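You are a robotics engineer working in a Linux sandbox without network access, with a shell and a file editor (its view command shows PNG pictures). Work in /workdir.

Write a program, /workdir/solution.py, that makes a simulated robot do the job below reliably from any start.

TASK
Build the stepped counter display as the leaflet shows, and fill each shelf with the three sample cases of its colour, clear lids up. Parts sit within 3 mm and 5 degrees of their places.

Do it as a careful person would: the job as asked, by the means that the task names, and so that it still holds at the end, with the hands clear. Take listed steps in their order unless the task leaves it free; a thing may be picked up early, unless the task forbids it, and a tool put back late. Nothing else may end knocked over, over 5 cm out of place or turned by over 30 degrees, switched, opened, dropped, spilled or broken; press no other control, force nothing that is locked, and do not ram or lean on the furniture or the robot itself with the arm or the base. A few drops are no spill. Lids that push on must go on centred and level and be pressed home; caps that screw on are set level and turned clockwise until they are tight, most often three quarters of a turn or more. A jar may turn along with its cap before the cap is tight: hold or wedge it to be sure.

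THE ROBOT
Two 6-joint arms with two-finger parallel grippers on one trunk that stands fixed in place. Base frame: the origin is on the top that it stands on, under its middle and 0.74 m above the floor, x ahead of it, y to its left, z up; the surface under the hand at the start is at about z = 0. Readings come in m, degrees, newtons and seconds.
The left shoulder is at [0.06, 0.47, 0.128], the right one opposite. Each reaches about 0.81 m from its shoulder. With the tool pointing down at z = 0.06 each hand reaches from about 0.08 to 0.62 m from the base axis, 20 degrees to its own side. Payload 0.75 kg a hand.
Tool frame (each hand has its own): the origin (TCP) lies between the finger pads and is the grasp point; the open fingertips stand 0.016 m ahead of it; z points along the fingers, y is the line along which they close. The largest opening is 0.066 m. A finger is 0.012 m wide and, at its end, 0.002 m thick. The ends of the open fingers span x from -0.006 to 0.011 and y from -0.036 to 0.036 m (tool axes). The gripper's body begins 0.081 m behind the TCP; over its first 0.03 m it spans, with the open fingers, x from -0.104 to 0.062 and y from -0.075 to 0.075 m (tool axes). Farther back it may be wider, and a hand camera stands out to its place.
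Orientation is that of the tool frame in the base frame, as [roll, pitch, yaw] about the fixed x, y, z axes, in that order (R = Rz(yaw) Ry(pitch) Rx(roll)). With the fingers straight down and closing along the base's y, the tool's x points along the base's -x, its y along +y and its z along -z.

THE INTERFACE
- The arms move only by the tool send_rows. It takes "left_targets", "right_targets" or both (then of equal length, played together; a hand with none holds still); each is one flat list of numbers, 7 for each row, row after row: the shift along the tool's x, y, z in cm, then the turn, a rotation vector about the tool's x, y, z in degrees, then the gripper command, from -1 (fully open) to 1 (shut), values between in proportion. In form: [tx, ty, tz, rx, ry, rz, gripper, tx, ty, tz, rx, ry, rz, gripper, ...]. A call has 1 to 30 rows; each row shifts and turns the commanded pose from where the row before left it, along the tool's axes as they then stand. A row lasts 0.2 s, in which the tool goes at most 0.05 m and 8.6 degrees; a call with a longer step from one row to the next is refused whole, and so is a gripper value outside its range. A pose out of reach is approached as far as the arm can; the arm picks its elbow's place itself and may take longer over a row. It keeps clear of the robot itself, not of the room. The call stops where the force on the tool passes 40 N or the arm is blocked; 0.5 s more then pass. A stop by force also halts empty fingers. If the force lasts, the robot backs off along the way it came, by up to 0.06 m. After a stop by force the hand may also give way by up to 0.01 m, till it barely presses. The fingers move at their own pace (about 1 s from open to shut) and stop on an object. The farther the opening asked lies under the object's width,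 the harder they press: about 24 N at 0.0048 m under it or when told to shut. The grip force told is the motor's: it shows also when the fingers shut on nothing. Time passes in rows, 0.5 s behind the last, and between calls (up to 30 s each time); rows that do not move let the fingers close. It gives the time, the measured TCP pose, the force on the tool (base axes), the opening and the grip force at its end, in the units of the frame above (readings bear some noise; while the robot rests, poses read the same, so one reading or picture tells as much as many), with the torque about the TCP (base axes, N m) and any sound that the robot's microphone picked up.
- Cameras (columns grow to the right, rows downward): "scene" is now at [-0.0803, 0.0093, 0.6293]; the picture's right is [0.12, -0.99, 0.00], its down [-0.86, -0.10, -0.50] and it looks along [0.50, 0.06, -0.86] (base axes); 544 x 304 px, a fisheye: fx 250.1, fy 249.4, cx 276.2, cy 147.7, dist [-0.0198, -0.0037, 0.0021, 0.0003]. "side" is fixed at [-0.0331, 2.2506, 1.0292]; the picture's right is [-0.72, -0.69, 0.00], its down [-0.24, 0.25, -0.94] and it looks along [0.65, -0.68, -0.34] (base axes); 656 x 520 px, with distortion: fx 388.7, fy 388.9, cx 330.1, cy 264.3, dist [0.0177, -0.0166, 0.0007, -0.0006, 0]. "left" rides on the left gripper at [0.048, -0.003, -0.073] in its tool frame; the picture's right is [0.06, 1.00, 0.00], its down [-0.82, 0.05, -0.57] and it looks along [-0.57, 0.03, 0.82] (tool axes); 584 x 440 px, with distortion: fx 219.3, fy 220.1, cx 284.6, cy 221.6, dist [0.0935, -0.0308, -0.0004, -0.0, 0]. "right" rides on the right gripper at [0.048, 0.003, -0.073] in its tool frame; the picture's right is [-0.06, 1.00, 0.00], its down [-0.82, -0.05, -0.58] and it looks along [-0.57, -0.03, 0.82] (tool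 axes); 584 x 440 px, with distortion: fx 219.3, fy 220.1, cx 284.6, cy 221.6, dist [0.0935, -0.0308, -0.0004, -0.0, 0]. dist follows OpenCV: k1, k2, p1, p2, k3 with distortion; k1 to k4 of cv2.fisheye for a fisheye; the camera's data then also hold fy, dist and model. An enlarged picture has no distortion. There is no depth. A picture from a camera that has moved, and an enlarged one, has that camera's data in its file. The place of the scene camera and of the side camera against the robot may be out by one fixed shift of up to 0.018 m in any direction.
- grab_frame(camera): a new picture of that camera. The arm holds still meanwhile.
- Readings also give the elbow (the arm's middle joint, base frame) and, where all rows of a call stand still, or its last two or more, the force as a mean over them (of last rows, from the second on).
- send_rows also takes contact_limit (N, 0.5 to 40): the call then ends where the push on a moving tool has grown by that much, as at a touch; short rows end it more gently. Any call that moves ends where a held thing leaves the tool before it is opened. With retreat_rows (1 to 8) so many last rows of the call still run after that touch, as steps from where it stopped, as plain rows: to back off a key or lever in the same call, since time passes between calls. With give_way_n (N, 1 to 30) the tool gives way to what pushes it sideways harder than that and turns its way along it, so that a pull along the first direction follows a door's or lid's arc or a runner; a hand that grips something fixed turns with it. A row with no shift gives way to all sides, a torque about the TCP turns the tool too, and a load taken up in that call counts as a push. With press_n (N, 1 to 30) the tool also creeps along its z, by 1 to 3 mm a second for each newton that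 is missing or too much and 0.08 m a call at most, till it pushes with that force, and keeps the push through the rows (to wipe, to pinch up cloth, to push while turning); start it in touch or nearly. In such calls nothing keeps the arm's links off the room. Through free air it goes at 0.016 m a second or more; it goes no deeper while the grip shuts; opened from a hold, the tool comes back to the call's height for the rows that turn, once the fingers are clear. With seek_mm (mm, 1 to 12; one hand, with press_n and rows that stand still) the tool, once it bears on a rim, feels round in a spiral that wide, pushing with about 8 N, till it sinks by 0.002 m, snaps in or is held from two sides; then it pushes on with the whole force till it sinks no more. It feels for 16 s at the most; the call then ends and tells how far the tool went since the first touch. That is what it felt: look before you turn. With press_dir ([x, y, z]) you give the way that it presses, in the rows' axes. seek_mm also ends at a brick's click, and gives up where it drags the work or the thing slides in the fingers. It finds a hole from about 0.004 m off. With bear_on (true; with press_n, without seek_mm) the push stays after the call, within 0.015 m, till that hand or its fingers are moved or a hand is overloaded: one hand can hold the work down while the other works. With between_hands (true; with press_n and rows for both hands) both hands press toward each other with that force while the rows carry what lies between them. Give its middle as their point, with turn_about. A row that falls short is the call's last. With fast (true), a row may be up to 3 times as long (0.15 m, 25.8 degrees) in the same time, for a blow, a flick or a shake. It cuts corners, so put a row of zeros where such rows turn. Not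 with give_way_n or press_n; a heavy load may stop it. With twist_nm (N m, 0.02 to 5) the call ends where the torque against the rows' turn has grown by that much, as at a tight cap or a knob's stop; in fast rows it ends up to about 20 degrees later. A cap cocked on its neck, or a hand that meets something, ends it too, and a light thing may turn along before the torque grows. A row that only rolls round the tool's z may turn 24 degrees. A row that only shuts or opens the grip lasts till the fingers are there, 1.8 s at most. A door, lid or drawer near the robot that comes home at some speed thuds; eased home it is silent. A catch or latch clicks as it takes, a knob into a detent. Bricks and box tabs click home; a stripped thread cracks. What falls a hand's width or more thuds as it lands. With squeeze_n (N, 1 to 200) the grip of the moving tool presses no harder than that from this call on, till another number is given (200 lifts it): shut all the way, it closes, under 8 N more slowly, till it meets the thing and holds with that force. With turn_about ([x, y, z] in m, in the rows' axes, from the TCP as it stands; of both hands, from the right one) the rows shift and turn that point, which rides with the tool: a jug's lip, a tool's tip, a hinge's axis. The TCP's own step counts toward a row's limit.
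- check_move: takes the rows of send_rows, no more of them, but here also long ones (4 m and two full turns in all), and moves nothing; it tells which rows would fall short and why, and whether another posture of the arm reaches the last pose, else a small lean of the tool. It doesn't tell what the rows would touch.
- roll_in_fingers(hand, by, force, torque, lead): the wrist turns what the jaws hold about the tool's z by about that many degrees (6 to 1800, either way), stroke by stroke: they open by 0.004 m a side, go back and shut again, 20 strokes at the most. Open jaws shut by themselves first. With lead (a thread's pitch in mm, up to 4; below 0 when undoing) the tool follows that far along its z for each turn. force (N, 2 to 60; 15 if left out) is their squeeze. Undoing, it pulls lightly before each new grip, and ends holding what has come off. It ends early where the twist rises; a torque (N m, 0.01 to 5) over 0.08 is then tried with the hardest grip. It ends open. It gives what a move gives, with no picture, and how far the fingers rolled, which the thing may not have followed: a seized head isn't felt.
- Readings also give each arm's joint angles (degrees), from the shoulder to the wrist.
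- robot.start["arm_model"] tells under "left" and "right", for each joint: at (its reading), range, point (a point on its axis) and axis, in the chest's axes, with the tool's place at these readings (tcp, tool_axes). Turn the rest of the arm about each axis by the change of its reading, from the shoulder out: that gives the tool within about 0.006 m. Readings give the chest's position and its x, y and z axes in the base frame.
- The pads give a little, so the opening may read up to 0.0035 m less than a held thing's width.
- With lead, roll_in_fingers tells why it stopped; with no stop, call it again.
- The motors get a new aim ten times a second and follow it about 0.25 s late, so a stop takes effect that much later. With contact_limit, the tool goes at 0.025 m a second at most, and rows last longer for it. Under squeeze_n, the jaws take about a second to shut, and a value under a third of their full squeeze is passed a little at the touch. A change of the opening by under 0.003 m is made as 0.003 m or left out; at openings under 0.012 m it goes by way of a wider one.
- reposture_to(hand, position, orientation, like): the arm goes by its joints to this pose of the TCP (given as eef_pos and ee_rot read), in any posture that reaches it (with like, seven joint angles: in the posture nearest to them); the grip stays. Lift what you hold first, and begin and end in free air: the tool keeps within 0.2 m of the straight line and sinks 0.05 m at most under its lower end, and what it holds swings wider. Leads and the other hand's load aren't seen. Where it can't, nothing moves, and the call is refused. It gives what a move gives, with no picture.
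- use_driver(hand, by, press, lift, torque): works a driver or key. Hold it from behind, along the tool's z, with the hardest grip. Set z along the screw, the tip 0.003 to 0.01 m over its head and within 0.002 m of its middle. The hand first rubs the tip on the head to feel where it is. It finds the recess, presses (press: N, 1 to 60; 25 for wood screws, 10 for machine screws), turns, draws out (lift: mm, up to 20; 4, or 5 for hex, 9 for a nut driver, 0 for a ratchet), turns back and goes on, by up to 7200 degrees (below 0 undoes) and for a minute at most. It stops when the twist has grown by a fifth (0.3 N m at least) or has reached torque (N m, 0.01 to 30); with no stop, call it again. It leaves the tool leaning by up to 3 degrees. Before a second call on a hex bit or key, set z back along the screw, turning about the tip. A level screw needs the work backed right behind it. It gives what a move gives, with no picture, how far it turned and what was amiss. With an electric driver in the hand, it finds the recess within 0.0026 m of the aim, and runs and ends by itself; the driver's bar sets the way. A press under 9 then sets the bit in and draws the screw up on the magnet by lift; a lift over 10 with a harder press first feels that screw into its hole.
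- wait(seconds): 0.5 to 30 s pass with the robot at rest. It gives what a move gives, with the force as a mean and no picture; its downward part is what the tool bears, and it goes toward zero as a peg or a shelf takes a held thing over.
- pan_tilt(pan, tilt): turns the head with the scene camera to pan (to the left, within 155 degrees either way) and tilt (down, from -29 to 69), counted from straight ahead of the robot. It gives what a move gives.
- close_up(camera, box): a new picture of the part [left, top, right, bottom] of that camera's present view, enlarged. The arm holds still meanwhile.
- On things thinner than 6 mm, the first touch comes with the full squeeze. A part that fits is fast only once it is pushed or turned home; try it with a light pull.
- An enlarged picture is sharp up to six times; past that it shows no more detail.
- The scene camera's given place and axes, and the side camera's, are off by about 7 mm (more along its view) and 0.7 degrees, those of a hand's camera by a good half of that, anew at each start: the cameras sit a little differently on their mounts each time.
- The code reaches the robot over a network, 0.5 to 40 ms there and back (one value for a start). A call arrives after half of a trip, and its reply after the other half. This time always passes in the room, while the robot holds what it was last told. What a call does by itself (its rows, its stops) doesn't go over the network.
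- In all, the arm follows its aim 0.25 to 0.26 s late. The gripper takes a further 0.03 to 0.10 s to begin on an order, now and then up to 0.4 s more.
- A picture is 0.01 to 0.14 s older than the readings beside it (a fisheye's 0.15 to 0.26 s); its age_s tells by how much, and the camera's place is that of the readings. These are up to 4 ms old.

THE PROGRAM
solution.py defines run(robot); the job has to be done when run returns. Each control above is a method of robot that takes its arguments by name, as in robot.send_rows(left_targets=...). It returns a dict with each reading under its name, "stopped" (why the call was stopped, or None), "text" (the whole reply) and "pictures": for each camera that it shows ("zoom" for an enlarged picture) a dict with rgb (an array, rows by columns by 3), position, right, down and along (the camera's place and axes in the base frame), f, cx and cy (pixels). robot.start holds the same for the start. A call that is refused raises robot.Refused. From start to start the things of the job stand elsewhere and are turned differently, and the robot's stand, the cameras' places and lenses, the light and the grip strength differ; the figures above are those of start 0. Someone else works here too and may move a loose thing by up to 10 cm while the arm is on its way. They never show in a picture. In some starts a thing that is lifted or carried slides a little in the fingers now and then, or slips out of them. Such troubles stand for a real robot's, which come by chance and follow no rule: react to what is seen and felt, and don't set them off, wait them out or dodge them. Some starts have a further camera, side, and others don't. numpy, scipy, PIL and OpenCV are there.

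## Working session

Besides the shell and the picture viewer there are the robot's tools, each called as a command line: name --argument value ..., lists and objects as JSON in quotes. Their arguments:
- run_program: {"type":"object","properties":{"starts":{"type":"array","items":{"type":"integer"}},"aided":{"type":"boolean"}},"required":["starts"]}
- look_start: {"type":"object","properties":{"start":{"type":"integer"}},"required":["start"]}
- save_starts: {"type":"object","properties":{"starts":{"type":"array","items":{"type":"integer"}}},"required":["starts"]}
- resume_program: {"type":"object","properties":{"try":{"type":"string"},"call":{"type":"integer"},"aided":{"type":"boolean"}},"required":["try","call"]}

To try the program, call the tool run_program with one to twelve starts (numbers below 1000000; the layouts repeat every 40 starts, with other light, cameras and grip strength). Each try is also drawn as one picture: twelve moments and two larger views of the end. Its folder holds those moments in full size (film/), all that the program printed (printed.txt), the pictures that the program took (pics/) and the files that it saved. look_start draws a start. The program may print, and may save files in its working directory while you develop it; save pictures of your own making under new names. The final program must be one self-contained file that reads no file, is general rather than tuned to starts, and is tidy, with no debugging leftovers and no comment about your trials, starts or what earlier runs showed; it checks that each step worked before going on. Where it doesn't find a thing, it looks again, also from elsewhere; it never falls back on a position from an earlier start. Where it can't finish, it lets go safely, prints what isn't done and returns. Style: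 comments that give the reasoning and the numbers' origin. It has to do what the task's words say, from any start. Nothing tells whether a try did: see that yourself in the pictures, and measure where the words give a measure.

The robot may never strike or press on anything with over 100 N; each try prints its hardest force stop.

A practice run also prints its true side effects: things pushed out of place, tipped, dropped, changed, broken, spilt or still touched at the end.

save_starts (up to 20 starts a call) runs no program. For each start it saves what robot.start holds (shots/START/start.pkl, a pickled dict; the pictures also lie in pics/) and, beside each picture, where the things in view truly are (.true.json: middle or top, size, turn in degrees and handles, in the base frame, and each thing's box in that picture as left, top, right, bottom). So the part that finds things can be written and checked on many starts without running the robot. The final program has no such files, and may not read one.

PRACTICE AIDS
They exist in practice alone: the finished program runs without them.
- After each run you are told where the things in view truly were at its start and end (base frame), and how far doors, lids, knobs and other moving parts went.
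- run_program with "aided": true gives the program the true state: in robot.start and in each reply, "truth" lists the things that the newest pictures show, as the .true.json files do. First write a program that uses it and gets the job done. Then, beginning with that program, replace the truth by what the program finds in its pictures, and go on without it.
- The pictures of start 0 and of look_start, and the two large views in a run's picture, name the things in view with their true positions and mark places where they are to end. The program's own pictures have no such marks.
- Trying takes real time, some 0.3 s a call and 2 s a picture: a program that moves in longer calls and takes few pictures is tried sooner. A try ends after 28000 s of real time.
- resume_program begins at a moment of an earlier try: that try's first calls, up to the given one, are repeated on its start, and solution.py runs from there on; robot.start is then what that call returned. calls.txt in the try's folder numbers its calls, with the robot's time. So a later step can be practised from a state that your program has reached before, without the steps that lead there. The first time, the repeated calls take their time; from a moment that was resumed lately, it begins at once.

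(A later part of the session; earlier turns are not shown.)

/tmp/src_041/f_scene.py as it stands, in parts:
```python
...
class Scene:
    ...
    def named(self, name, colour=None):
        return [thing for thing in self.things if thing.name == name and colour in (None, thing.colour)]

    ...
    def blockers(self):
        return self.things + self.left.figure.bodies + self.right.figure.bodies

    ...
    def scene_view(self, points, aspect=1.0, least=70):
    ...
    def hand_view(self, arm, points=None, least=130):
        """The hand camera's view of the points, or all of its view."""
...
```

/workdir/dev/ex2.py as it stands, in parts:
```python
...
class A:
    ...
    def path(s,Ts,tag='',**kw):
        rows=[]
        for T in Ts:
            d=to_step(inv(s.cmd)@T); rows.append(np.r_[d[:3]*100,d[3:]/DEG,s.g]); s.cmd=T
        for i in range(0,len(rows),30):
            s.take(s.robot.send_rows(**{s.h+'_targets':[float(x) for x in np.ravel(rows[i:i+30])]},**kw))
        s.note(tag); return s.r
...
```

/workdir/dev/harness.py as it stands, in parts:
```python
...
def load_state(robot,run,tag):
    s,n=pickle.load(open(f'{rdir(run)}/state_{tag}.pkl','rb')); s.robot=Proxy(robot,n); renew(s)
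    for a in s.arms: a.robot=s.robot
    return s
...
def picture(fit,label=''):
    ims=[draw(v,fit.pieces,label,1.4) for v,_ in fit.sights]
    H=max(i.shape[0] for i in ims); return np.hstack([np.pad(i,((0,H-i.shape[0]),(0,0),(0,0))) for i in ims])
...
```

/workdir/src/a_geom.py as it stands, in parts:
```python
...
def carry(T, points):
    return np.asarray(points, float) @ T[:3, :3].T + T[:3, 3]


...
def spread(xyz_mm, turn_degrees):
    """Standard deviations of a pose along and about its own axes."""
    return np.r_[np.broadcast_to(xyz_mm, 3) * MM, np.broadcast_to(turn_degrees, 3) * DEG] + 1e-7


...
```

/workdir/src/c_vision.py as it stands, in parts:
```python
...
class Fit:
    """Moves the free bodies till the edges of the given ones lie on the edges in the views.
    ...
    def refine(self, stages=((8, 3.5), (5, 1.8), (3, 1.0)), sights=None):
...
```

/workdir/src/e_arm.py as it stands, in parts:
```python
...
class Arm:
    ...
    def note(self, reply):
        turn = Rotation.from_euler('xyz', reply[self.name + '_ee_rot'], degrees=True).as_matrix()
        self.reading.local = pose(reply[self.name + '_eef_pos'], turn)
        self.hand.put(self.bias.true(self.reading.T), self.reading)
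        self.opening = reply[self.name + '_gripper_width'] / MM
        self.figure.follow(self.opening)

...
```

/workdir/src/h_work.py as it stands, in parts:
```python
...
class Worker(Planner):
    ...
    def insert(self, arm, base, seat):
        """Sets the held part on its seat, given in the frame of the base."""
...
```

```bash
cd /workdir/dev; cat smoke.py; time python3 smoke.py 6 0.03 v 2>&1 | tail -15
```

```text
# runs the whole job without vision on an ideal robot; python3 smoke.py start [trouble probability]
from world import *
import a_geom,e_arm,f_scene,g_plan,h_work,i_build,random,time
from i_build import *
V='v' in sys.argv
for m in (e_arm,f_scene,g_plan,h_work,i_build): m.log=lambda *a:print(*a) if V and a[0] in('FILL','stand','TROUBLE','easel','stroke') else None
p=float(sys.argv[2]); random.seed(int(sys.argv[1]))
class B(Builder):
    def wake(s): pass
    def first_survey(s): pass
    def survey(s): pass
    def refind(s,t,r): return True
    def look(s,arm,target,first=False,site=None,**k):
        arm.note(s.robot.wait()); arm.remember_bias()
        if random.random()<p: raise random.choice([Trouble('x'),BadHold('y'),Lost(arm.held or s.plinth)])
Arm.feels=lambda s,w:True
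s=world(int(sys.argv[1]),B); t=time.time()
i_build.Builder=lambda r:s
for c in s.named('holder'): c.put(c.T,s.named('tray')[0])
i_build.run(s.robot); print(round(time.time()-t),'s')
FILL case pink [0.0, 54.0, 4.0] left 0.88 [542.0, 293.0, 4.0, 0.0, 0.0, -8.0] [-0.0, -3.1, 27.3, 124.7, 124.7, -5.4]
FILL case pink [0.0, -54.0, 4.0] left 0.88 [604.0, 295.0, 4.0, 0.0, 0.0, 17.0] [-4.5, 0.0, 27.0, -180.0, 0.0, 0.0]
FILL case pink [0.0, 0.0, 4.0] left 0.93 [618.0, 352.0, 4.0, 0.0, 0.0, 2.0] [0.0, 4.5, 27.0, -127.3, 127.3, 0.0]
FILL case teal [0.0, 54.0, 4.0] left 0.64 [616.0, 232.0, 4.0, 0.0, 0.0, -8.0] [-1.2, 0.0, 27.6, 0.0, 160.0, -0.0]
FILL case teal [0.0, -54.0, 4.0] left 0.73 [466.0, 235.0, 4.0, 0.0, 0.0, 2.0] [-0.2, 0.0, 27.6, -178.5, 0.0, 23.5]
FILL case teal [0.0, 0.0, 4.0] left 0.73 [522.0, 371.0, 4.0, 0.0, 0.0, -76.0] [-0.2, 0.0, 27.6, -178.5, 0.0, 23.5]
FILL case yellow [0.0, 54.0, 4.0] left 0.56 [457.0, 349.0, 4.0, 0.0, 0.0, 6.0] [0.0, 2.7, 27.4, 113.4, 113.4, -25.1]
FILL case yellow [0.0, -54.0, 4.0] left 0.43 [362.0, 289.0, 0.0, 0.0, 0.0, 112.0] [4.1, -0.0, 27.1, -173.9, 0.0, 46.6]
TROUBLE the plinth is not where it was
Trying again: the plinth is not where it was
FILL case yellow [0.0, -54.0, 4.0] left 0.43 [362.0, 289.0, 0.0, 0.0, 0.0, 112.0] [4.1, -0.0, 27.1, -173.9, 0.0, 46.6]
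FILL case yellow [0.0, 0.0, 4.0] left 0.48 [525.0, 225.0, 4.0, 0.0, 0.0, 143.0] [0.0, 4.1, 27.1, 110.4, 110.4, -29.6]
FILL header blue [-77.0, 0.0, 81.0] right 0.98 [441.0, -341.0, 4.0, 0.0, 0.0, 3.0] [0.0, 3.1, 68.3, -124.7, 124.7, 5.4]
The display is built and filled.
14 s
real	0m14.445s
user	0m14.266s
sys	0m0.091s
```

run_program --starts '[4,6,13,14,15,16]'

```text
start 4: the program ran to its end; ended at 1069 s after 974 calls; force stops 0; side effects: none; picture: runs/045_start4/film.png
truly, at the start (base frame, m): display plinth middle [0.559, -0.041, 0.011], turned -7.0 degrees; stepped cheek middle [0.53, 0.137, 0.055], turned 90.0 degrees; stepped cheek middle [0.53, 0.185, 0.055], turned 90.0 degrees; display shelf middle [0.552, -0.333, 0.009], turned 74.0 degrees; sample case middle [0.53, 0.295, 0.013], turned 83.0 degrees; sample case middle [0.605, 0.235, 0.013], turned 83.0 degrees; sample case middle [0.536, 0.225, 0.013], turned 154.0 degrees; display shelf middle [0.481, -0.313, 0.009], turned 74.0 degrees; sample case middle [0.605, 0.355, 0.013], turned 93.0 degrees; sample case middle [0.363, 0.314, 0.009], turned -1.0 degrees; sample case middle [0.363, 0.252, 0.009], turned -86.0 degrees; display shelf middle [0.623, -0.354, 0.009], turned 74.0 degrees; sample case middle [0.43, 0.294, 0.013], turned 101.0 degrees; sample case middle [0.438, 0.373, 0.013], turned -7.0 degrees; sample case middle [0.605, 0.295, 0.013], turned 88.0 degrees; header sign middle [0.421, -0.296, 0.042], turned 74.0 degrees
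truly, at the end (base frame, m): display plinth middle [0.443, -0.037, 0.011], turned -151.0 degrees; stepped cheek middle [0.367, -0.08, 0.06], turned -151.0 degrees; stepped cheek middle [0.521, 0.005, 0.06], turned -151.0 degrees; display shelf middle [0.415, 0.015, 0.038], turned 29.0 degrees; sample case middle [0.368, -0.011, 0.046], turned 119.0 degrees; sample case middle [0.416, 0.015, 0.046], turned 29.0 degrees; sample case middle [0.462, 0.04, 0.046], turned -152.0 degrees; display shelf middle [0.44, -0.03, 0.06], turned 29.0 degrees; sample case middle [0.393, -0.055, 0.068], turned 118.0 degrees; sample case middle [0.441, -0.029, 0.068], turned -62.0 degrees; sample case middle [0.488, -0.004, 0.068], turned -151.0 degrees; display shelf middle [0.466, -0.076, 0.082], turned -151.0 degrees; sample case middle [0.419, -0.102, 0.09], turned 119.0 degrees; sample case middle [0.513, -0.05, 0.09], turned 28.0 degrees; sample case middle [0.466, -0.075, 0.09], turned 119.0 degrees; header sign middle [0.48, -0.105, 0.119], turned -151.0 degrees
Trying again: the shelf is not where it was
The display is built and filled.

start 6: the program ran to its end; ended at 5863 s after 6199 calls; force stops 4, the hardest at 47 N; side effects: none; picture: runs/045_start6/film.png
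truly, at the start (base frame, m): display plinth middle [0.523, -0.034, 0.011], turned -90.0 degrees; stepped cheek middle [0.539, 0.135, 0.055], turned 89.0 degrees; stepped cheek middle [0.54, 0.183, 0.055], turned 89.0 degrees; display shelf middle [0.576, -0.333, 0.009], turned 93.0 degrees; sample case middle [0.542, 0.293, 0.013], turned 82.0 degrees; sample case middle [0.616, 0.232, 0.013], turned 82.0 degrees; sample case middle [0.457, 0.349, 0.013], turned 96.0 degrees; display shelf middle [0.502, -0.338, 0.009], turned 93.0 degrees; sample case middle [0.618, 0.352, 0.013], turned 92.0 degrees; sample case middle [0.466, 0.235, 0.013], turned 92.0 degrees; sample case middle [0.362, 0.289, 0.009], turned -158.0 degrees; display shelf middle [0.65, -0.329, 0.009], turned 93.0 degrees; sample case middle [0.604, 0.295, 0.013], turned 107.0 degrees; sample case middle [0.522, 0.371, 0.013], turned 14.0 degrees; sample case middle [0.525, 0.225, 0.013], turned -127.0 degrees; header sign middle [0.441, -0.341, 0.042], turned 93.0 degrees
truly, at the end (base frame, m): display plinth middle [0.45, -0.055, 0.011], turned 22.0 degrees; stepped cheek middle [0.532, -0.022, 0.06], turned -158.0 degrees; stepped cheek middle [0.368, -0.087, 0.06], turned -158.0 degrees; display shelf middle [0.428, 0.001, 0.038], turned 22.0 degrees; sample case middle [0.378, -0.02, 0.046], turned 22.0 degrees; sample case middle [0.428, 0.001, 0.046], turned 22.0 degrees; sample case middle [0.477, 0.02, 0.046], turned 112.0 degrees; display shelf middle [0.447, -0.048, 0.06], turned -158.0 degrees; sample case middle [0.448, -0.048, 0.068], turned 22.0 degrees; sample case middle [0.397, -0.068, 0.068], turned 22.0 degrees; sample case middle [0.498, -0.028, 0.068], turned -68.0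 degrees; display shelf middle [0.466, -0.095, 0.082], turned 22.0 degrees; sample case middle [0.416, -0.115, 0.09], turned -68.0 degrees; sample case middle [0.516, -0.075, 0.09], turned 22.0 degrees; sample case middle [0.467, -0.095, 0.09], turned 112.0 degrees; header sign middle [0.479, -0.126, 0.119], turned 22.0 degrees
Trying again: the cheek is not where it was
Trying again: the case does not go in
Trying again: the left arm stopped: stopped in row 1 (left hand): the force on the tool passed its limit at 46 N (the readings are from after the stop); the commanded pose is now the measured one
Trying again: the case is not where it was
Trying again: the case has turned too far in the fingers
Trying again: the left arm stopped: stopped in row 1 (left hand): the force on the tool passed its limit at 47 N (the readings are from after the stop); the commanded pose is now the measured one
Trying again: the case does not go in
Trying again: the case does not go in
Trying again: the left arm stopped: stopped in row 1 (left hand): the force on the tool passed its limit at 40 N (the readings are from after the stop); the commanded pose is now the measured one
Trying again: the case has turned too far in the fingers
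Trying again: the left arm stopped: a pose is out of reach
Trying again: the left arm stopped: a pose is out of reach
Trying again: the case has turned too far in the fingers
Trying again: the left arm stopped: a pose is out of reach
Trying again: the left arm stopped: a pose is out of reach
Trying again: the case has turned too far in the fingers
Trying again: the left arm stopped: stopped in row 1 (left hand): the force on the tool passed its limit at 44 N (the readings are from after the stop); the commanded pose is now the measured one
Trying again: the left arm stopped: a pose is out of reach
Trying again: the case has turned too far in the fingers
Trying again: the left arm stopped: a pose is out of reach
Trying again: the case does not go in
Trying again: the case has turned too far in the fingers
Trying again: the case does not go in
Trying again: the left arm stopped: a pose is out of reach
Trying again: the case has turned too far in the fingers
Trying again: the case does not go in
Trying again: the case does not go in
The display is built and filled.

start 13: the program ran to its end; ended at 2082 s after 1812 calls; force stops 0; side effects: none; picture: runs/045_start13/film.png
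truly, at the start (base frame, m): display plinth middle [0.52, 0.037, 0.011], turned 82.0 degrees; stepped cheek middle [0.521, 0.204, 0.055], turned 90.0 degrees; stepped cheek middle [0.521, 0.252, 0.055], turned 90.0 degrees; display shelf middle [0.54, -0.243, 0.009], turned 98.0 degrees; sample case middle [0.522, 0.362, 0.013], turned 83.0 degrees; sample case middle [0.597, 0.301, 0.013], turned 83.0 degrees; sample case middle [0.408, 0.365, 0.013], turned 40.0 degrees; display shelf middle [0.467, -0.254, 0.009], turned 98.0 degrees; sample case middle [0.579, 0.422, 0.013], turned -3.0 degrees; sample case middle [0.408, 0.299, 0.013], turned 92.0 degrees; sample case middle [0.522, 0.302, 0.013], turned 98.0 degrees; display shelf middle [0.613, -0.232, 0.009], turned 98.0 degrees; sample case middle [0.467, 0.335, 0.013], turned 92.0 degrees; sample case middle [0.485, 0.414, 0.013], turned -86.0 degrees; sample case middle [0.597, 0.361, 0.013], turned 88.0 degrees; header sign middle [0.405, -0.263, 0.042], turned 98.0 degrees
truly, at the end (base frame, m): display plinth middle [0.468, 0.016, 0.011], turned -129.0 degrees; stepped cheek middle [0.524, 0.084, 0.06], turned -129.0 degrees; stepped cheek middle [0.414, -0.053, 0.06], turned -129.0 degrees; display shelf middle [0.422, 0.053, 0.038], turned 51.0 degrees; sample case middle [0.457, 0.095, 0.046], turned 141.0 degrees; sample case middle [0.389, 0.01, 0.046], turned 51.0 degrees; sample case middle [0.423, 0.053, 0.046], turned 51.0 degrees; display shelf middle [0.463, 0.02, 0.06], turned -129.0 degrees; sample case middle [0.43, -0.022, 0.068], turned 51.0 degrees; sample case middle [0.497, 0.062, 0.068], turned 51.0 degrees; sample case middle [0.463, 0.019, 0.068], turned 141.0 degrees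; display shelf middle [0.503, -0.012, 0.082], turned 51.0 degrees; sample case middle [0.47, -0.054, 0.09], turned 141.0 degrees; sample case middle [0.538, 0.029, 0.09], turned -38.0 degrees; sample case middle [0.503, -0.012, 0.09], turned 141.0 degrees; header sign middle [0.359, -0.249, 0.009], turned 99.0 degrees
Trying again: the fingers do not get round the shelf
Trying again: the fingers do not get round the shelf
Trying again: the shelf is not where it was
Trying again: the shelf is not where it was
Trying again: the shelf is not where it was
Trying again: the header is not where it was
Trying again: the header is not where it was
Trying again: the header is not where it was
Trying again: the header is not where it was
Trying again: the header is not where it was
Trying again: the blue header is nowhere to be seen
Trying again: the fingers missed the header
Trying again: the header is not where it was
Trying again: the fingers missed the header
Trying again: the fingers missed the header
Giving up: the fingers missed the header
Not in place: blue header

start 14: the program ran to its end; ended at 855 s after 721 calls; force stops 0; side effects: none; picture: runs/045_start14/film.png
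truly, at the start (base frame, m): display plinth middle [0.577, -0.034, 0.011], turned -91.0 degrees; stepped cheek middle [0.53, 0.137, 0.055], turned 90.0 degrees; stepped cheek middle [0.53, 0.185, 0.055], turned 90.0 degrees; display shelf middle [0.56, -0.34, 0.009], turned 96.0 degrees; sample case middle [0.53, 0.295, 0.013], turned 83.0 degrees; sample case middle [0.616, 0.235, 0.013], turned 146.0 degrees; sample case middle [0.46, 0.374, 0.013], turned -143.0 degrees; display shelf middle [0.487, -0.347, 0.009], turned 96.0 degrees; sample case middle [0.475, 0.309, 0.013], turned -10.0 degrees; sample case middle [0.589, 0.299, 0.013], turned -43.0 degrees; sample case middle [0.53, 0.235, 0.013], turned 98.0 degrees; display shelf middle [0.634, -0.332, 0.009], turned 96.0 degrees; sample case middle [0.362, 0.261, 0.009], turned 99.0 degrees; sample case middle [0.363, 0.369, 0.009], turned 112.0 degrees; sample case middle [0.603, 0.369, 0.013], turned 113.0 degrees; header sign middle [0.425, -0.354, 0.042], turned 96.0 degrees
truly, at the end (base frame, m): display plinth middle [0.464, -0.034, 0.011], turned 40.0 degrees; stepped cheek middle [0.397, -0.091, 0.06], turned -139.0 degrees; stepped cheek middle [0.53, 0.024, 0.06], turned -139.0 degrees; display shelf middle [0.425, 0.012, 0.038], turned 41.0 degrees; sample case middle [0.533, 0.296, 0.013], turned 82.0 degrees; sample case middle [0.618, 0.235, 0.013], turned 145.0 degrees; sample case middle [0.465, 0.376, 0.013], turned -144.0 degrees; display shelf middle [0.459, -0.028, 0.06], turned 41.0 degrees; sample case middle [0.479, 0.311, 0.013], turned -11.0 degrees; sample case middle [0.592, 0.299, 0.013], turned -44.0 degrees; sample case middle [0.532, 0.236, 0.013], turned 97.0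 degrees; display shelf middle [0.493, -0.067, 0.082], turned -139.0 degrees; sample case middle [0.362, 0.261, 0.009], turned 99.0 degrees; sample case middle [0.363, 0.369, 0.009], turned 112.0 degrees; sample case middle [0.608, 0.369, 0.013], turned 112.0 degrees; header sign middle [0.425, -0.354, 0.042], turned 96.0 degrees
Trying again: the right arm stopped: stopped in row 6 (right hand): the held thing left the tool; the commanded pose is now the measured one
Trying again: the fingers do not get round the case
Trying again: the fingers do not get round the case
Trying again: the fingers do not get round the case
Trying again: the fingers do not get round the case
Trying again: the fingers do not get round the case
Trying again: the fingers do not get round the case
Trying again: the fingers do not get round the case
Trying again: the fingers do not get round the case
Trying again: the fingers do not get round the case
Trying again: the fingers do not get round the case
Giving up: the fingers do not get round the case
Not in place: pink case, pink case, pink case, teal case, teal case, teal case, yellow case, yellow case, yellow case, blue header

start 15: the program ran to its end; ended at 1175 s after 1092 calls; force stops 0; side effects: none; picture: runs/045_start15/film.png
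truly, at the start (base frame, m): display plinth middle [0.513, -0.042, 0.011], turned 73.0 degrees; stepped cheek middle [0.53, 0.137, 0.055], turned 90.0 degrees; stepped cheek middle [0.53, 0.185, 0.055], turned 90.0 degrees; display shelf middle [0.555, -0.342, 0.009], turned 84.0 degrees; sample case middle [0.53, 0.295, 0.013], turned 83.0 degrees; sample case middle [0.605, 0.235, 0.013], turned 83.0 degrees; sample case middle [0.363, 0.249, 0.009], turned 43.0 degrees; display shelf middle [0.481, -0.334, 0.009], turned 84.0 degrees; sample case middle [0.36, 0.315, 0.009], turned 157.0 degrees; sample case middle [0.455, 0.235, 0.013], turned 93.0 degrees; sample case middle [0.53, 0.235, 0.013], turned 98.0 degrees; display shelf middle [0.629, -0.35, 0.009], turned 84.0 degrees; sample case middle [0.455, 0.295, 0.013], turned 98.0 degrees; sample case middle [0.538, 0.376, 0.013], turned -2.0 degrees; sample case middle [0.605, 0.295, 0.013], turned 88.0 degrees; header sign middle [0.42, -0.327, 0.042], turned 84.0 degrees
truly, at the end (base frame, m): display plinth middle [0.445, -0.046, 0.011], turned -141.0 degrees; stepped cheek middle [0.377, -0.102, 0.06], turned -141.0 degrees; stepped cheek middle [0.513, 0.01, 0.06], turned -141.0 degrees; display shelf middle [0.408, 0.0, 0.038], turned -141.0 degrees; sample case middle [0.45, 0.034, 0.046], turned 130.0 degrees; sample case middle [0.408, -0.001, 0.046], turned 39.0 degrees; sample case middle [0.366, -0.035, 0.046], turned -51.0 degrees; display shelf middle [0.44, -0.041, 0.06], turned -141.0 degrees; sample case middle [0.441, -0.041, 0.068], turned 40.0 degrees; sample case middle [0.482, -0.007, 0.068], turned 130.0 degrees; sample case middle [0.4, -0.075, 0.068], turned 129.0 degrees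; display shelf middle [0.473, -0.081, 0.082], turned 39.0 degrees; sample case middle [0.432, -0.116, 0.09], turned 129.0 degrees; sample case middle [0.515, -0.047, 0.09], turned 39.0 degrees; sample case middle [0.474, -0.081, 0.09], turned 129.0 degrees; header sign middle [0.493, -0.107, 0.119], turned -141.0 degrees
The display is built and filled.

start 16: the program ran to its end; ended at 1110 s after 994 calls; force stops 0; side effects: none; picture: runs/045_start16/film.png
truly, at the start (base frame, m): display plinth middle [0.563, -0.059, 0.011], turned 169.0 degrees; stepped cheek middle [0.53, 0.137, 0.055], turned 90.0 degrees; stepped cheek middle [0.53, 0.185, 0.055], turned 90.0 degrees; display shelf middle [0.527, -0.35, 0.009], turned 78.0 degrees; sample case middle [0.546, 0.297, 0.013], turned -89.0 degrees; sample case middle [0.605, 0.235, 0.013], turned 83.0 degrees; sample case middle [0.47, 0.343, 0.013], turned 104.0 degrees; display shelf middle [0.454, -0.335, 0.009], turned 78.0 degrees; sample case middle [0.36, 0.324, 0.009], turned -150.0 degrees; sample case middle [0.455, 0.235, 0.013], turned 93.0 degrees; sample case middle [0.53, 0.235, 0.013], turned 98.0 degrees; display shelf middle [0.599, -0.365, 0.009], turned 78.0 degrees; sample case middle [0.612, 0.375, 0.013], turned -29.0 degrees; sample case middle [0.53, 0.355, 0.013], turned 88.0 degrees; sample case middle [0.605, 0.295, 0.013], turned 88.0 degrees; header sign middle [0.394, -0.322, 0.042], turned 78.0 degrees
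truly, at the end (base frame, m): display plinth middle [0.445, -0.037, 0.011], turned 29.0 degrees; stepped cheek middle [0.369, -0.08, 0.06], turned -151.0 degrees; stepped cheek middle [0.523, 0.006, 0.06], turned -151.0 degrees; display shelf middle [0.417, 0.015, 0.038], turned 29.0 degrees; sample case middle [0.465, 0.041, 0.046], turned -61.0 degrees; sample case middle [0.416, 0.014, 0.046], turned 29.0 degrees; sample case middle [0.37, -0.012, 0.046], turned 119.0 degrees; display shelf middle [0.442, -0.03, 0.06], turned 29.0 degrees; sample case middle [0.395, -0.056, 0.068], turned -61.0 degrees; sample case middle [0.49, -0.004, 0.068], turned -151.0 degrees; sample case middle [0.442, -0.031, 0.068], turned 119.0 degrees; display shelf middle [0.468, -0.076, 0.082], turned -151.0 degrees; sample case middle [0.421, -0.102, 0.09], turned -151.0 degrees; sample case middle [0.516, -0.05, 0.09], turned 119.0 degrees; sample case middle [0.468, -0.076, 0.09], turned 120.0 degrees; header sign middle [0.483, -0.105, 0.119], turned -151.0 degrees
Trying again: the right arm stopped: stopped in row 13 (right hand): the held thing left the tool; the commanded pose is now the measured one
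Trying again: the case has turned too far in the fingers
The display is built and filled.
```

```bash
cd /workdir; cat dev/lg dev/tr; dev/tr 45:14 22 2 200
```

```text
#!/bin/bash
# lg RUN[:start] [pattern] : the log without steering lines
r=${1%%:*}; s='*'; [[ $1 == *:* ]] && s=${1##*:}
grep -v "steer\|   ov \|  drag" /workdir/runs/$(printf %03d $r)_start$s/log.txt | grep -E "${2:-.}" | sed 's/, / /g' | cut -c1-${3:-210}
#!/bin/bash
# tr RUN:start [lines before] [max troubles]: the log lines before each trouble
r=${1%%:*}; s=${1##*:}
grep -v "steer\|  drag\|^refind.* $\|^find" /workdir/runs/$(printf %03d $r)_start$s/log.txt | awk '/^   ov/{o="["$2"] ";next}{print o $0;o=""}' | grep -m ${3:-99} -B${2:-4} TROUBLE | sed 's/, / /g' | cut -c1-${4:-200}
FILL shelf pink [60.0 0.0 33.0] right 0.37 [555.4 -336.4 4.0 -0.0 -0.0 5.3] [0.0 -29.8 20.1 -119.3 119.3 15.7]
[23] look right shelf q0.84 all0.84 [[245 246]]  by [-0.6 0.3 -0.4 0.1 0.1 0.1] 
[24] look right shelf q0.85 all0.85 [[206 206]]  by [0.1 0.4 0.1 -0.0 -0.0 0.0] 
at shelf [0.9 1.1 1.7 0.0 0.2 -0.0]
opening 47.5
lifted 47.5 [554.7 -337.9 37.4 -0.5 -0.1 5.3]
[25] look right plinth q0.73 all0.77 [[132 132] [48 187] [86 86]] held0.80 by [-0.5 -0.5 0.4 0.4 -0.0 -0.1] [-1.0 -0.2 1.3 -0.2 4.8 0.3]
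  seen [-5.8 -1.2 35.5 -4.9 -0.2 0.3]
[26] look right plinth q0.70 all0.74 [[114 114] [176 176] [85 85]] held0.75 by [0.0 0.3 -0.1 0.0 -0.0 -0.0] [-1.0 -0.2 1.4 -0.1 4.9 0.2]
  seen [-6.0 -0.2 17.6 0.0 0.0 0.1]
  lower [0.7 0.7 12.6] [1.1 0.5 11.0] [1.0 0.2 8.8] [-0.2 -0.1 6.2] [-0.3 0.2 5.4] [-0.4 0.4 3.2] [-0.4 -0.1 0.6]
[27] look right plinth q0.73 all0.75 [[126 126] [180 180] [83 83]] held0.76 by [0.2 0.2 -0.9 -0.1 0.2 0.1] [-1.0 -0.2 1.3 -0.1 4.8 0.2]
  seen [-0.5 -0.7 0.5 -0.3 0.1 0.1]
[28] look right shelf q0.82 all0.79 [[119 119] [36 37] [248 248]]  by [-0.1 -0.2 0.8 0.0 -0.1 -0.1] 
PLACED shelf pink [-0.3 -0.3 -0.2] 0.2
STATE 6 call 309
FILL shelf teal [8.0 0.0 55.0] right 0.48 [481.7 -343.6 4.0 -0.0 0.0 5.3] [0.0 -26.9 19.8 -124.7 124.7 5.4]
[29] look right shelf q0.79 all0.83 [[200 201]]  by [-0.0 0.1 -0.5 -0.1 0.1 0.1] 
[30] look right shelf q0.86 all0.86 [[117 117]]  by [0.1 0.5 -0.1 0.1 0.2 0.1] 
at shelf [0.3 0.3 -0.6 0.5 0.0 -0.3]
opening 47.5
lifted 47.5 [480.9 -343.7 37.9 -0.1 -0.5 5.3]
TROUBLE the right arm stopped: stopped in row 6 (right hand): the held thing left the tool; the commanded pose is now the measured one
--
opening 16.299999999999997
STATE 9 call 405
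FILL shelf yellow [-44.0 0.0 77.0] right 0.65 [557.5 -336.8 4.0 -0.0 -0.0 -174.5] [0.0 -25.5 19.5 -127.3 127.3 0.0]
[39] look right shelf q0.91 all0.92 [[115 115]]  by [0.2 -0.1 -0.2 -0.0 -0.0 -0.1] 
[40] look right shelf q0.93 all0.94 [[125 125]]  by [0.3 -0.1 -0.2 0.0 0.0 0.0] 
at shelf [0.2 -1.2 2.0 -0.2 -0.1 -0.3]
opening 47.5
lifted 47.5 [557.1 -336.5 38.1 0.6 0.2 -174.2]
[41] look right plinth q0.87 all0.86 [[274 274] [190 203] [137 137]] held0.83 by [0.6 0.6 -0.5 -0.1 -0.0 0.1] [-0.8 -0.2 0.7 0.1 2.7 0.1]
  seen [-5.5 -6.4 49.5 -2.2 -0.0 -0.4]
[42] look right plinth q0.87 all0.84 [[276 276] [198 198] [147 150]] held0.80 by [-0.2 -0.2 -0.0 0.3 -0.0 -0.0] [-0.9 -0.1 0.5 0.1 2.7 0.1]
  seen [-5.4 1.1 18.2 0.2 -0.4 0.3]
  lower [0.4 -1.3 4.5] [0.4 -1.0 4.5] [0.2 -0.0 4.9] [0.2 1.0 5.0] [0.1 1.0 3.1] [0.3 1.2 1.7] [0.1 1.7 0.8]
[43] look right plinth q0.84 all0.83 [[259 259] [198 198] [152 152]] held0.80 by [-0.1 -0.4 0.2 -0.0 0.1 -0.0] [-1.1 -0.0 0.6 0.3 3.6 0.1]
  seen [0.3 1.4 0.1 0.0 -0.1 0.2]
[44] look right shelf q0.86 all0.86 [[272 272] [97 98] [283 283]]  by [-0.7 -0.0 0.1 -0.1 0.1 0.0] 
PLACED shelf yellow [ 0.2  0.7 -0.1] 0.1
STATE 10 call 459
FILL case pink [0.0 54.0 4.0] left 0.82 [460.8 382.9 4.0 0.0 0.0 36.0] [-0.0 -1.7 27.5 122.0 122.0 -10.7]
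[45] look left case q0.79 all0.73 [[113 140]]  by [-3.6 1.9 0.3 0.0 0.1 0.0] 
[46] look left case q0.78 all0.74 [[144 144]]  by [-0.2 0.1 -0.1 0.0 -0.0 -0.0] 
at case [-1.8 0.6 -5.9 -0.6 -0.7 -0.1]
TROUBLE the fingers do not get round the case
```

View /workdir/runs/045_start14/film.png

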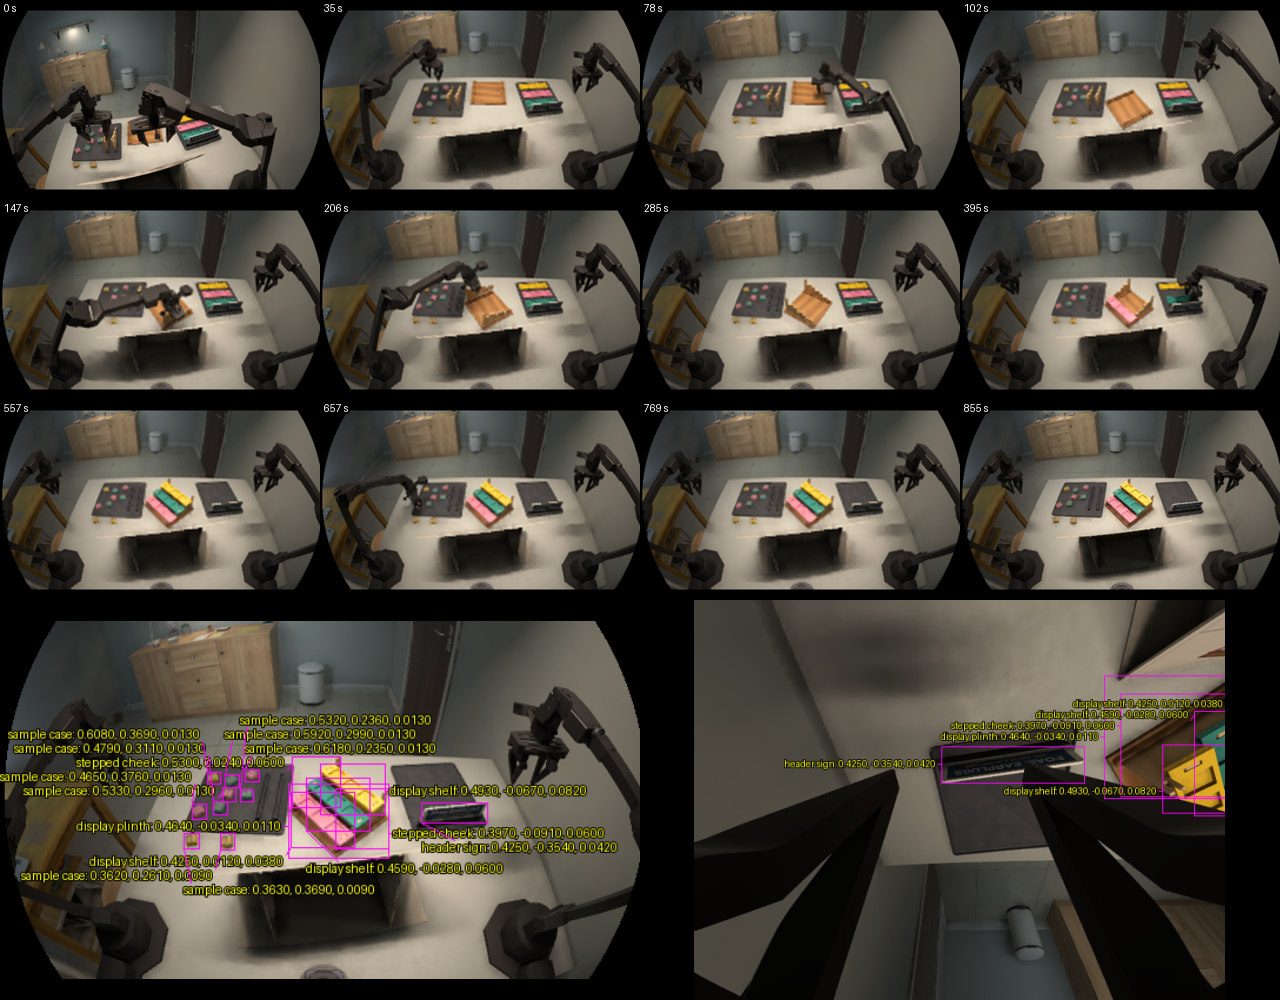

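```bash
cd /workdir; awk '/STATE 10 /,/STATE 13 /' runs/045_start14/log.txt | grep -v "^refind\|^find" | sed 's/, / /g' | cut -c1-170 | head -60; dev/lg 45:14 "^at " | tail -9
```

```text
STATE 10 call 459
FILL case pink [0.0 54.0 4.0] left 0.82 [460.8 382.9 4.0 0.0 0.0 36.0] [-0.0 -1.7 27.5 122.0 122.0 -10.7]
   ov 45 after call 461
look left case q0.79 all0.73 [[113 140]]  by [-3.6 1.9 0.3 0.0 0.1 0.0] 
  steer [-4.2 2.8 -12.5 -0.3 -0.0 -0.5]
  steer [-1.3 1.4 -3.5 -0.4 -0.0 -0.5]
  steer [-0.7 -0.3 -0.9 -0.4 -0.0 -0.4]
   ov 46 after call 466
look left case q0.78 all0.74 [[144 144]]  by [-0.2 0.1 -0.1 0.0 -0.0 -0.0] 
  steer [-2.7 -0.5 -11.7 -0.4 -0.0 -0.3]
  steer [-1.0 -0.2 -3.0 -0.4 -0.0 -0.4]
  steer [-0.9 -0.1 -0.6 -0.4 0.1 -0.4]
  steer [-2.3 -0.1 -8.5 -0.4 0.1 -0.4]
  steer [-1.8 0.2 -6.3 -0.4 -0.2 -0.3]
  steer [-1.8 0.5 -6.1 -0.5 -0.4 -0.1]
at case [-1.8 0.6 -5.9 -0.6 -0.7 -0.1]
TROUBLE the fingers do not get round the case
STATE 11 call 474
display [('sh' 0.88) ('sh' 0.96) ('ch' 0.63) ('ch' 0.73) ('sh' 0.95)]
FILL case pink [0.0 54.0 4.0] left 0.82 [461.3 382.5 4.0 0.0 0.0 36.0] [-0.0 -1.7 27.5 122.0 122.0 -10.7]
   ov 47 after call 488
look left case q0.77 all0.71 [[150 150]]  by [-0.8 0.0 0.2 0.1 0.1 -0.2] 
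  steer [-3.4 -1.0 -13.2 -0.1 -0.2 -0.2]
  steer [-1.4 -1.0 -2.9 -0.1 -0.2 -0.1]
  steer [-0.2 -0.2 -0.2 -0.1 -0.2 -0.1]
   ov 48 after call 493
look left case q0.79 all0.75 [[141 141]]  by [-0.6 -0.1 -0.3 -0.1 0.0 0.0] 
  steer [-2.1 0.0 -11.2 -0.1 -0.2 -0.1]
  steer [-1.3 0.5 -3.7 -0.2 -0.2 -0.2]
  steer [-0.2 0.4 -0.5 -0.2 -0.2 -0.2]
  steer [-1.6 0.4 -8.4 -0.2 -0.2 -0.2]
  steer [-1.5 0.6 -6.1 -0.2 -0.4 -0.1]
  steer [-1.5 1.1 -6.0 -0.3 -0.7 0.0]
at case [-1.3 1.3 -5.8 -0.6 -1.1 0.0]
TROUBLE the fingers do not get round the case
STATE 12 call 501
display [('sh' 0.88) ('sh' 0.96) ('ch' 0.62) ('ch' 0.75) ('sh' 0.96)]
FILL case pink [0.0 54.0 4.0] left 0.82 [461.9 382.4 4.0 0.0 0.0 36.2] [-0.0 -1.7 27.5 122.0 122.0 -10.7]
   ov 49 after call 515
look left case q0.79 all0.72 [[153 153]]  by [-0.7 -0.1 -0.1 0.1 0.1 -0.1] 
  steer [-2.1 -0.2 -12.6 -0.3 -0.1 -0.4]
  steer [-0.4 0.3 -3.9 -0.4 -0.0 -0.4]
  steer [-0.0 0.5 -0.9 -0.4 -0.0 -0.4]
   ov 50 after call 520
look left case q0.79 all0.78 [[140 143]]  by [0.0 -0.2 0.1 -0.0 -0.1 0.0] 
  steer [-1.6 0.2 -10.9 -0.5 -0.1 -0.5]
  steer [-0.8 0.6 -3.4 -0.5 -0.0 -0.5]
  steer [-0.4 0.5 -1.2 -0.5 -0.0 -0.6]
  steer [-1.8 0.5 -9.1 -0.5 -0.0 -0.6]
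  steer [-1.2 0.7 -6.1 -0.6 -0.1 -0.3]
  steer [-1.2 0.9 -6.0 -0.8 -0.4 -0.2]
at case [-1.1 1.0 -5.9 -1.0 -0.7 -0.1]
TROUBLE the fingers do not get round the case
STATE 13 call 528
at case [-1.3 1.3 -5.8 -0.6 -1.1 0.0]
at case [-1.1 1.0 -5.9 -1.0 -0.7 -0.1]
at case [-1.8 0.3 -5.8 -0.7 -0.6 0.2]
at case [-1.7 0.9 -5.8 -0.6 -0.7 0.2]
at case [-1.6 0.9 -5.9 -0.7 -0.6 0.0]
at case [-0.9 1.2 -6.1 -1.0 -0.6 0.3]
at case [-1.2 0.2 -5.4 -0.3 -0.4 0.4]
at case [-1.1 1.3 -5.6 -0.7 -0.4 0.1]
at case [-1.5 1.3 -6.0 -1.1 -0.6 0.3]
```

```bash
cd /workdir; awk '/STATE 7 /,/STATE 9 /' runs/045_start14/log.txt | grep -v "steer" | sed 's/, / /g' | cut -c1-170 | head -60
```

```text
STATE 7 call 323
refind plinth wood q0.88 c0.93 [-0.1 0.5 0.1 -0.1 0.0 0.2] 
refind shelf yellow q0.94 c1.00 [0.1 0.0 0.0 0.0 0.0 -0.2] 
refind easel None q0.76 c1.00 [-0.1 -0.2 -0.2 -0.0 -0.0 0.0] 
refind tray None q0.74 c1.00 [-0.2 0.0 0.4 0.0 -0.1 -0.0] 
refind header blue q0.88 c0.94 [0.2 0.2 0.1 -0.0 0.0 0.2] 
refind tray None q0.76 c1.00 [-0.2 0.4 0.1 0.0 0.0 0.1] 
refind case pink q0.61 c0.99 [0.2 0.2 0.0 -0.0 0.0 -0.6] 
refind case pink q0.56 c0.98 [-0.1 0.2 0.0 0.0 -0.0 0.0] 
refind case pink q0.62 c0.99 [0.9 0.3 0.0 0.0 0.0 -0.2] 
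refind case teal q0.55 c0.87 [-0.4 0.1 -0.0 0.0 0.0 0.2] 
refind case teal q0.51 c0.89 [0.0 0.3 0.0 0.0 -0.0 -0.1] 
refind case teal q0.59 c0.92 [-0.1 0.1 -0.0 -0.0 0.0 -0.2] 
refind case yellow q0.58 c0.97 [-0.2 0.0 -0.0 -0.0 0.0 0.0] 
refind case yellow q0.57 c0.94 [0.0 0.2 0.0 0.0 0.0 -0.1] 
refind case yellow q0.54 c0.97 [0.1 0.8 0.0 0.0 0.0 -0.1] 
display [('sh' 0.96) ('ch' 0.78) ('ch' 0.72)]
find shelf teal [ 483.3 -357.2    4.2] 6 q0.93 c0.98
FILL shelf teal [8.0 0.0 55.0] right 0.52 [483.3 -357.2 4.2 -0.0 -0.0 6.0] [0.0 -26.9 19.8 -124.7 124.7 5.4]
   ov 31 after call 338
look right shelf q0.81 all0.84 [[207 207]]  by [0.1 -0.1 -0.3 -0.1 0.0 -0.0] 
   ov 32 after call 342
look right shelf q0.86 all0.86 [[119 119]]  by [0.3 0.6 0.0 0.1 0.1 0.1] 
at shelf [-0.9 0.7 1.6 0.2 -0.0 -0.3]
opening 47.1
lifted 47.1 [483.1 -357.3 39.1 0.1 -0.2 6.1]
   ov 33 after call 352
look right plinth q0.81 all0.82 [[259 259] [209 209] [136 136]] held0.84 by [-0.2 0.0 0.1 0.1 -0.0 0.0] [-0.1 -0.2 0.1 -0.3 -0.0 0.5]
  seen [-6.4 0.0 39.4 0.1 0.2 -0.3]
   ov 34 after call 357
look right plinth q0.79 all0.81 [[242 242] [206 206] [149 149]] held0.84 by [-0.0 -0.0 0.1 0.1 0.0 0.0] [-0.0 -0.2 0.1 -0.3 -0.0 0.5]
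  seen [-5.7 0.4 19.1 0.2 -0.1 0.2]
  lower [0.3 -0.6 9.9] [0.3 -0.3 10.0] [0.5 0.3 8.2] [0.2 0.4 6.1] [0.2 -0.1 3.6] [0.1 0.2 3.2] [0.3 -0.1 0.5]
   ov 35 after call 373
look right plinth q0.79 all0.81 [[249 249] [208 208] [149 149]] held0.85 by [-0.3 -0.2 -0.2 0.0 0.0 -0.1] [-0.0 -0.2 0.1 -0.3 0.0 0.5]
  seen [0.3 -0.3 0.6 0.1 -0.1 0.2]
   ov 36 after call 380
look right shelf q0.87 all0.82 [[243 243] [91 91] [287 287]]  by [-0.2 0.0 0.2 -0.1 0.0 0.0] 
PLACED shelf teal [ 0.2  0.3 -0.2] 0.2
STATE 8 call 384
FILL shelf yellow [-44.0 0.0 77.0] right 0.64 [629.4 -330.1 4.0 0.0 -0.0 -174.6] [0.0 25.5 19.5 127.3 127.3 -0.0]
stroke right [0.1 -27.0 24.1 -178.2 0.0 25.1] 6 6
   ov 37 after call 385
look right shelf q0.85 all0.86 [[139 139]]  by [-0.5 0.4 -0.0 -0.0 -0.3 -0.1] 
   ov 38 after call 389
look right shelf q0.80 all0.81 [[116 116]]  by [-0.1 -0.0 0.1 -0.1 0.4 -0.0] 
at shelf [0.6 0.2 -0.6 0.1 0.9 -0.1]
opening 16.299999999999997
  drag [-1.4 -0.0 -0.8 0.2 -0.2 -0.3] [-0.  -0.   0.2  0.2 -0.   0.1] 16.299999999999997
  drag [-1.4 0.1 -0.7 -0.2 -0.5 0.0] [-0.   0.1  0.1  0.2  0.3  0.1] 16.299999999999997
  drag [-0.4 0.2 -0.8 -0.2 -0.1 -0.1] [0.  0.2 0.  0.  0.4 0.3] 16.299999999999997
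refind shelf yellow q0.96 c1.00 [0.9 0.3 -0.0 0.0 0.0 -0.1] 
STATE 9 call 405
```

```bash
cd /workdir/dev; cat ov.py; python3 ov.py 45:14 46 48
```

```text
# python3 ov.py RUN[:start] n n ... [r]   (r: replay the looks with the present code)
from harness import *
import time,a_geom
ks=[int(k) for k in sys.argv[2:] if k!='r']; ims=[]
for k in ks:
    if 'r' in sys.argv:
        import h_work; h_work.log=print
        s,a,kw=load_look(sys.argv[1],k); t=time.time(); im=picture(s.look(*a,**kw),f'{k} {a[1].name}'); print('  %.1fs'%(time.time()-t))
    else: im=cv2.imread(f'{rdir(sys.argv[1])}/ov{k:03d}.jpg')
    ims+=[im[:,i:i+584] for i in range(0,im.shape[1],584)]
sheet(ims,2 if len(ims)<5 else 3,scale=1 if len(ims)<5 else 0.8)
```

View /workdir/dev/v/t.png

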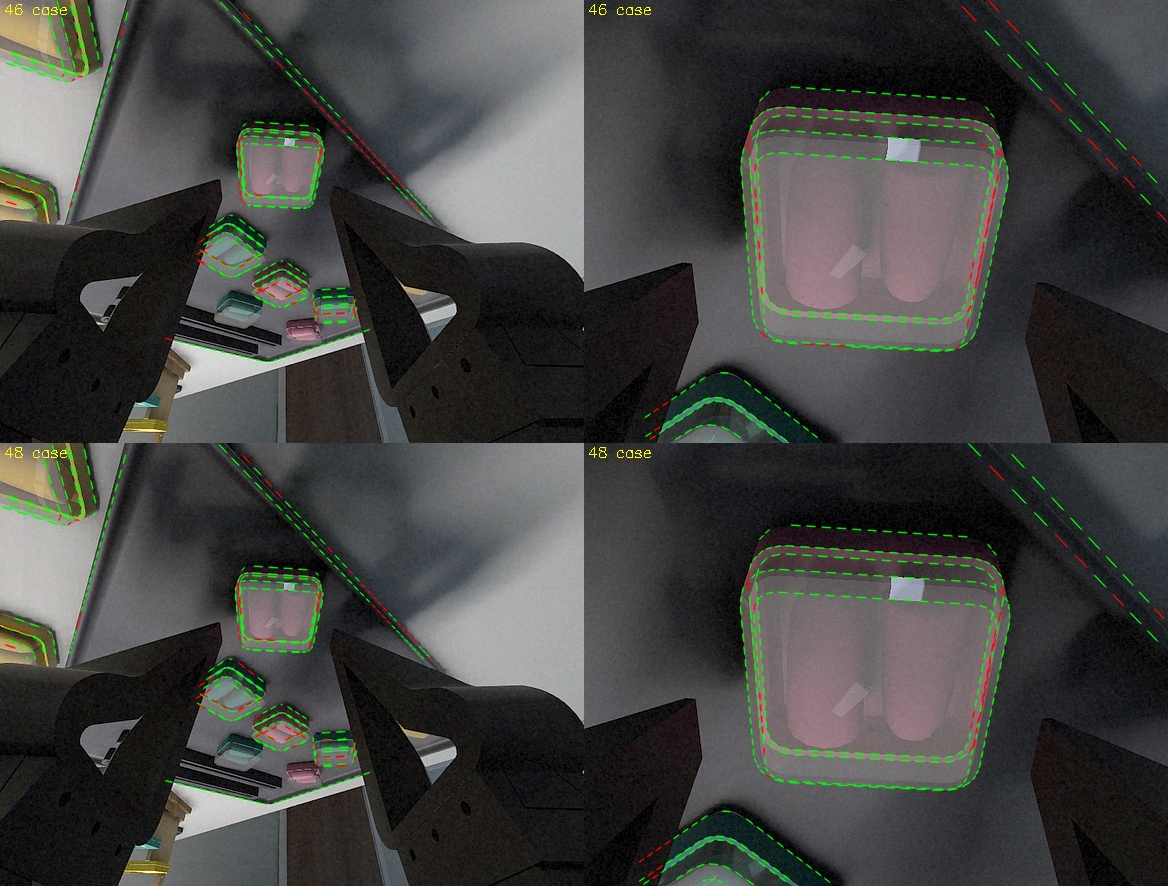

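```bash
cd /workdir; for s in 4 6 13 14 15 16; do dev/lg 45:$s "^fingers|^head"; done; sed -n '466,475p' runs/045_start14/calls.txt | cut -c1-300; ls runs/045_start14 | grep -v "look\|ov\|state"; ls runs/045_start14/film; ls runs/045_start14/pics | wc -l
```

```text
fingers 0.9 [2.3 0.8 -5.7 -0.4 0.1 0.1]
fingers 0.88 [-1.5 -1.6 1.5 -0.1 -0.0 0.0]
head [-0.    0.   -8.48 -0.05 -0.3   0.  ]
fingers 0.84 [4.0 -1.7 2.3 -0.0 0.0 1.0]
fingers 0.89 [0.9 3.1 -0.1 -0.3 0.0 -0.1]
head [-0.    0.   -2.7   0.03  0.42  0.  ]
fingers 0.91 [2.5 -3.4 1.6 0.3 0.3 -0.0]
fingers 0.85 [0.7 1.9 4.3 -0.2 -0.0 -1.2]
head [ -0.    -0.   -11.5    0.11  -1.15   0.  ]
fingers 0.82 [-0.7 3.3 10.0 -0.1 0.1 -0.1]
fingers 0.87 [0.3 -3.1 7.0 0.2 -0.0 -0.1]
head [ -0.     0.   -23.63   0.62   0.32  -0.  ]
fingers 0.89 [-4.8 -0.4 3.4 -0.2 -0.3 0.1]
fingers 0.88 [-0.8 1.0 -4.1 -0.0 -0.1 0.4]
head [ -0.    -0.   -12.16   0.04  -0.13   0.  ]
fingers 0.9 [-5.8 4.0 7.4 -0.4 -0.1 0.2]
fingers 0.91 [-0.3 2.5 -0.3 -0.3 -0.2 0.0]
head [-0.    0.   -0.59 -0.42 -0.1  -0.  ]
466 567.0 s send_rows
467 568.0 s wait
468 568.0 s close_up
469 568.1 s close_up
470 569.4 s send_rows
471 570.1 s send_rows
472 570.9 s send_rows
473 571.6 s send_rows
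474 572.3 s send_rows
475 573.4 s wait
calls.txt
film
film.png
log.txt
pics
printed.txt
solution.py
00_0s.png
01_35s.png
02_78s.png
03_102s.png
04_147s.png
05_206s.png
06_285s.png
07_395s.png
08_557s.png
09_657s.png
10_769s.png
11_855s.png
518
```

```bash
cd /workdir; cat dev/dv.py | head -40; cat > solution.py <<'E'
import sys; sys.path.insert(0,'/workdir/dev')
from harness import *
import i_build
from i_build import *
@guarded
def run(robot):
    s=load_state(robot,'45:14',11); a=s.left
    r=robot.wait(seconds=0.5); a.note(r); print(r['left_force'],r['left_joint angles'],a.opening)
    c=min(s.named('case'),key=lambda c:gap(c.T,a.hand.T)[0])
    vs=[s.hand_view(a),s.scene_view(carry(c.T,3*c.shape.corners),0.75)]
    f=Fit([(v,a.figure.fingers+[c]+s.named('tray')) for v in vs],{a.hand:spread(0.01,0.01)},s.blockers()).refine()
    cv2.imwrite('t.png',picture(f))
E
```

```text
import sys,glob,json; sys.path.insert(0,'/workdir/src')
from c_vision import *
from mosaic import load
np.set_printoptions(precision=2,suppress=True,linewidth=160)
def rpic(run,n,start=None): return load(glob.glob(f'/workdir/runs/{run:03d}_start{"*" if start is None else start}/pics/{n:03d}_*.png')[0])
def cam_T(m):
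    R=np.c_[m['right'],m['down'],m['along']]; u,_,v=np.linalg.svd(R); return pose(m['position'],u@v)
def draw(view,pieces,label='',gain=1.3):
    im=np.ascontiguousarray(np.clip((view.rgb/255.)**(1/gain)*255,0,255).astype(np.uint8)[:,:,::-1])
    for p in pieces:
        if p.view is not view: continue
        w=p.match(1.0)[1]/np.maximum(p.length,1e-3) if hasattr(p,'offsets') else np.ones(len(p.points))
        a=view.project(carry(p.body.T,p.points-0.6*p.half));b=view.project(carry(p.body.T,p.points+0.6*p.half))
        for x,y,k in zip(a,b,w): cv2.line(im,tuple((x*16).astype(int)),tuple((y*16).astype(int)),(0,255,0) if k>0.35 else (0,0,255),1,cv2.LINE_AA,4)
    cv2.putText(im,label,(3,14),0,0.5,(0,255,255),1)
    return im
def sheet(ims,cols=3,out='/workdir/dev/v/t.png',scale=1):
    H=max(i.shape[0] for i in ims);W=max(i.shape[1] for i in ims); rows=(len(ims)+cols-1)//cols
    S=np.zeros((rows*H,cols*W,3),np.uint8)
    for k,i in enumerate(ims): S[k//cols*H:k//cols*H+i.shape[0],k%cols*W:k%cols*W+i.shape[1]]=i
    if scale!=1: S=cv2.resize(S,None,fx=scale,fy=scale,interpolation=cv2.INTER_AREA)
    cv2.imwrite(out,S)
```

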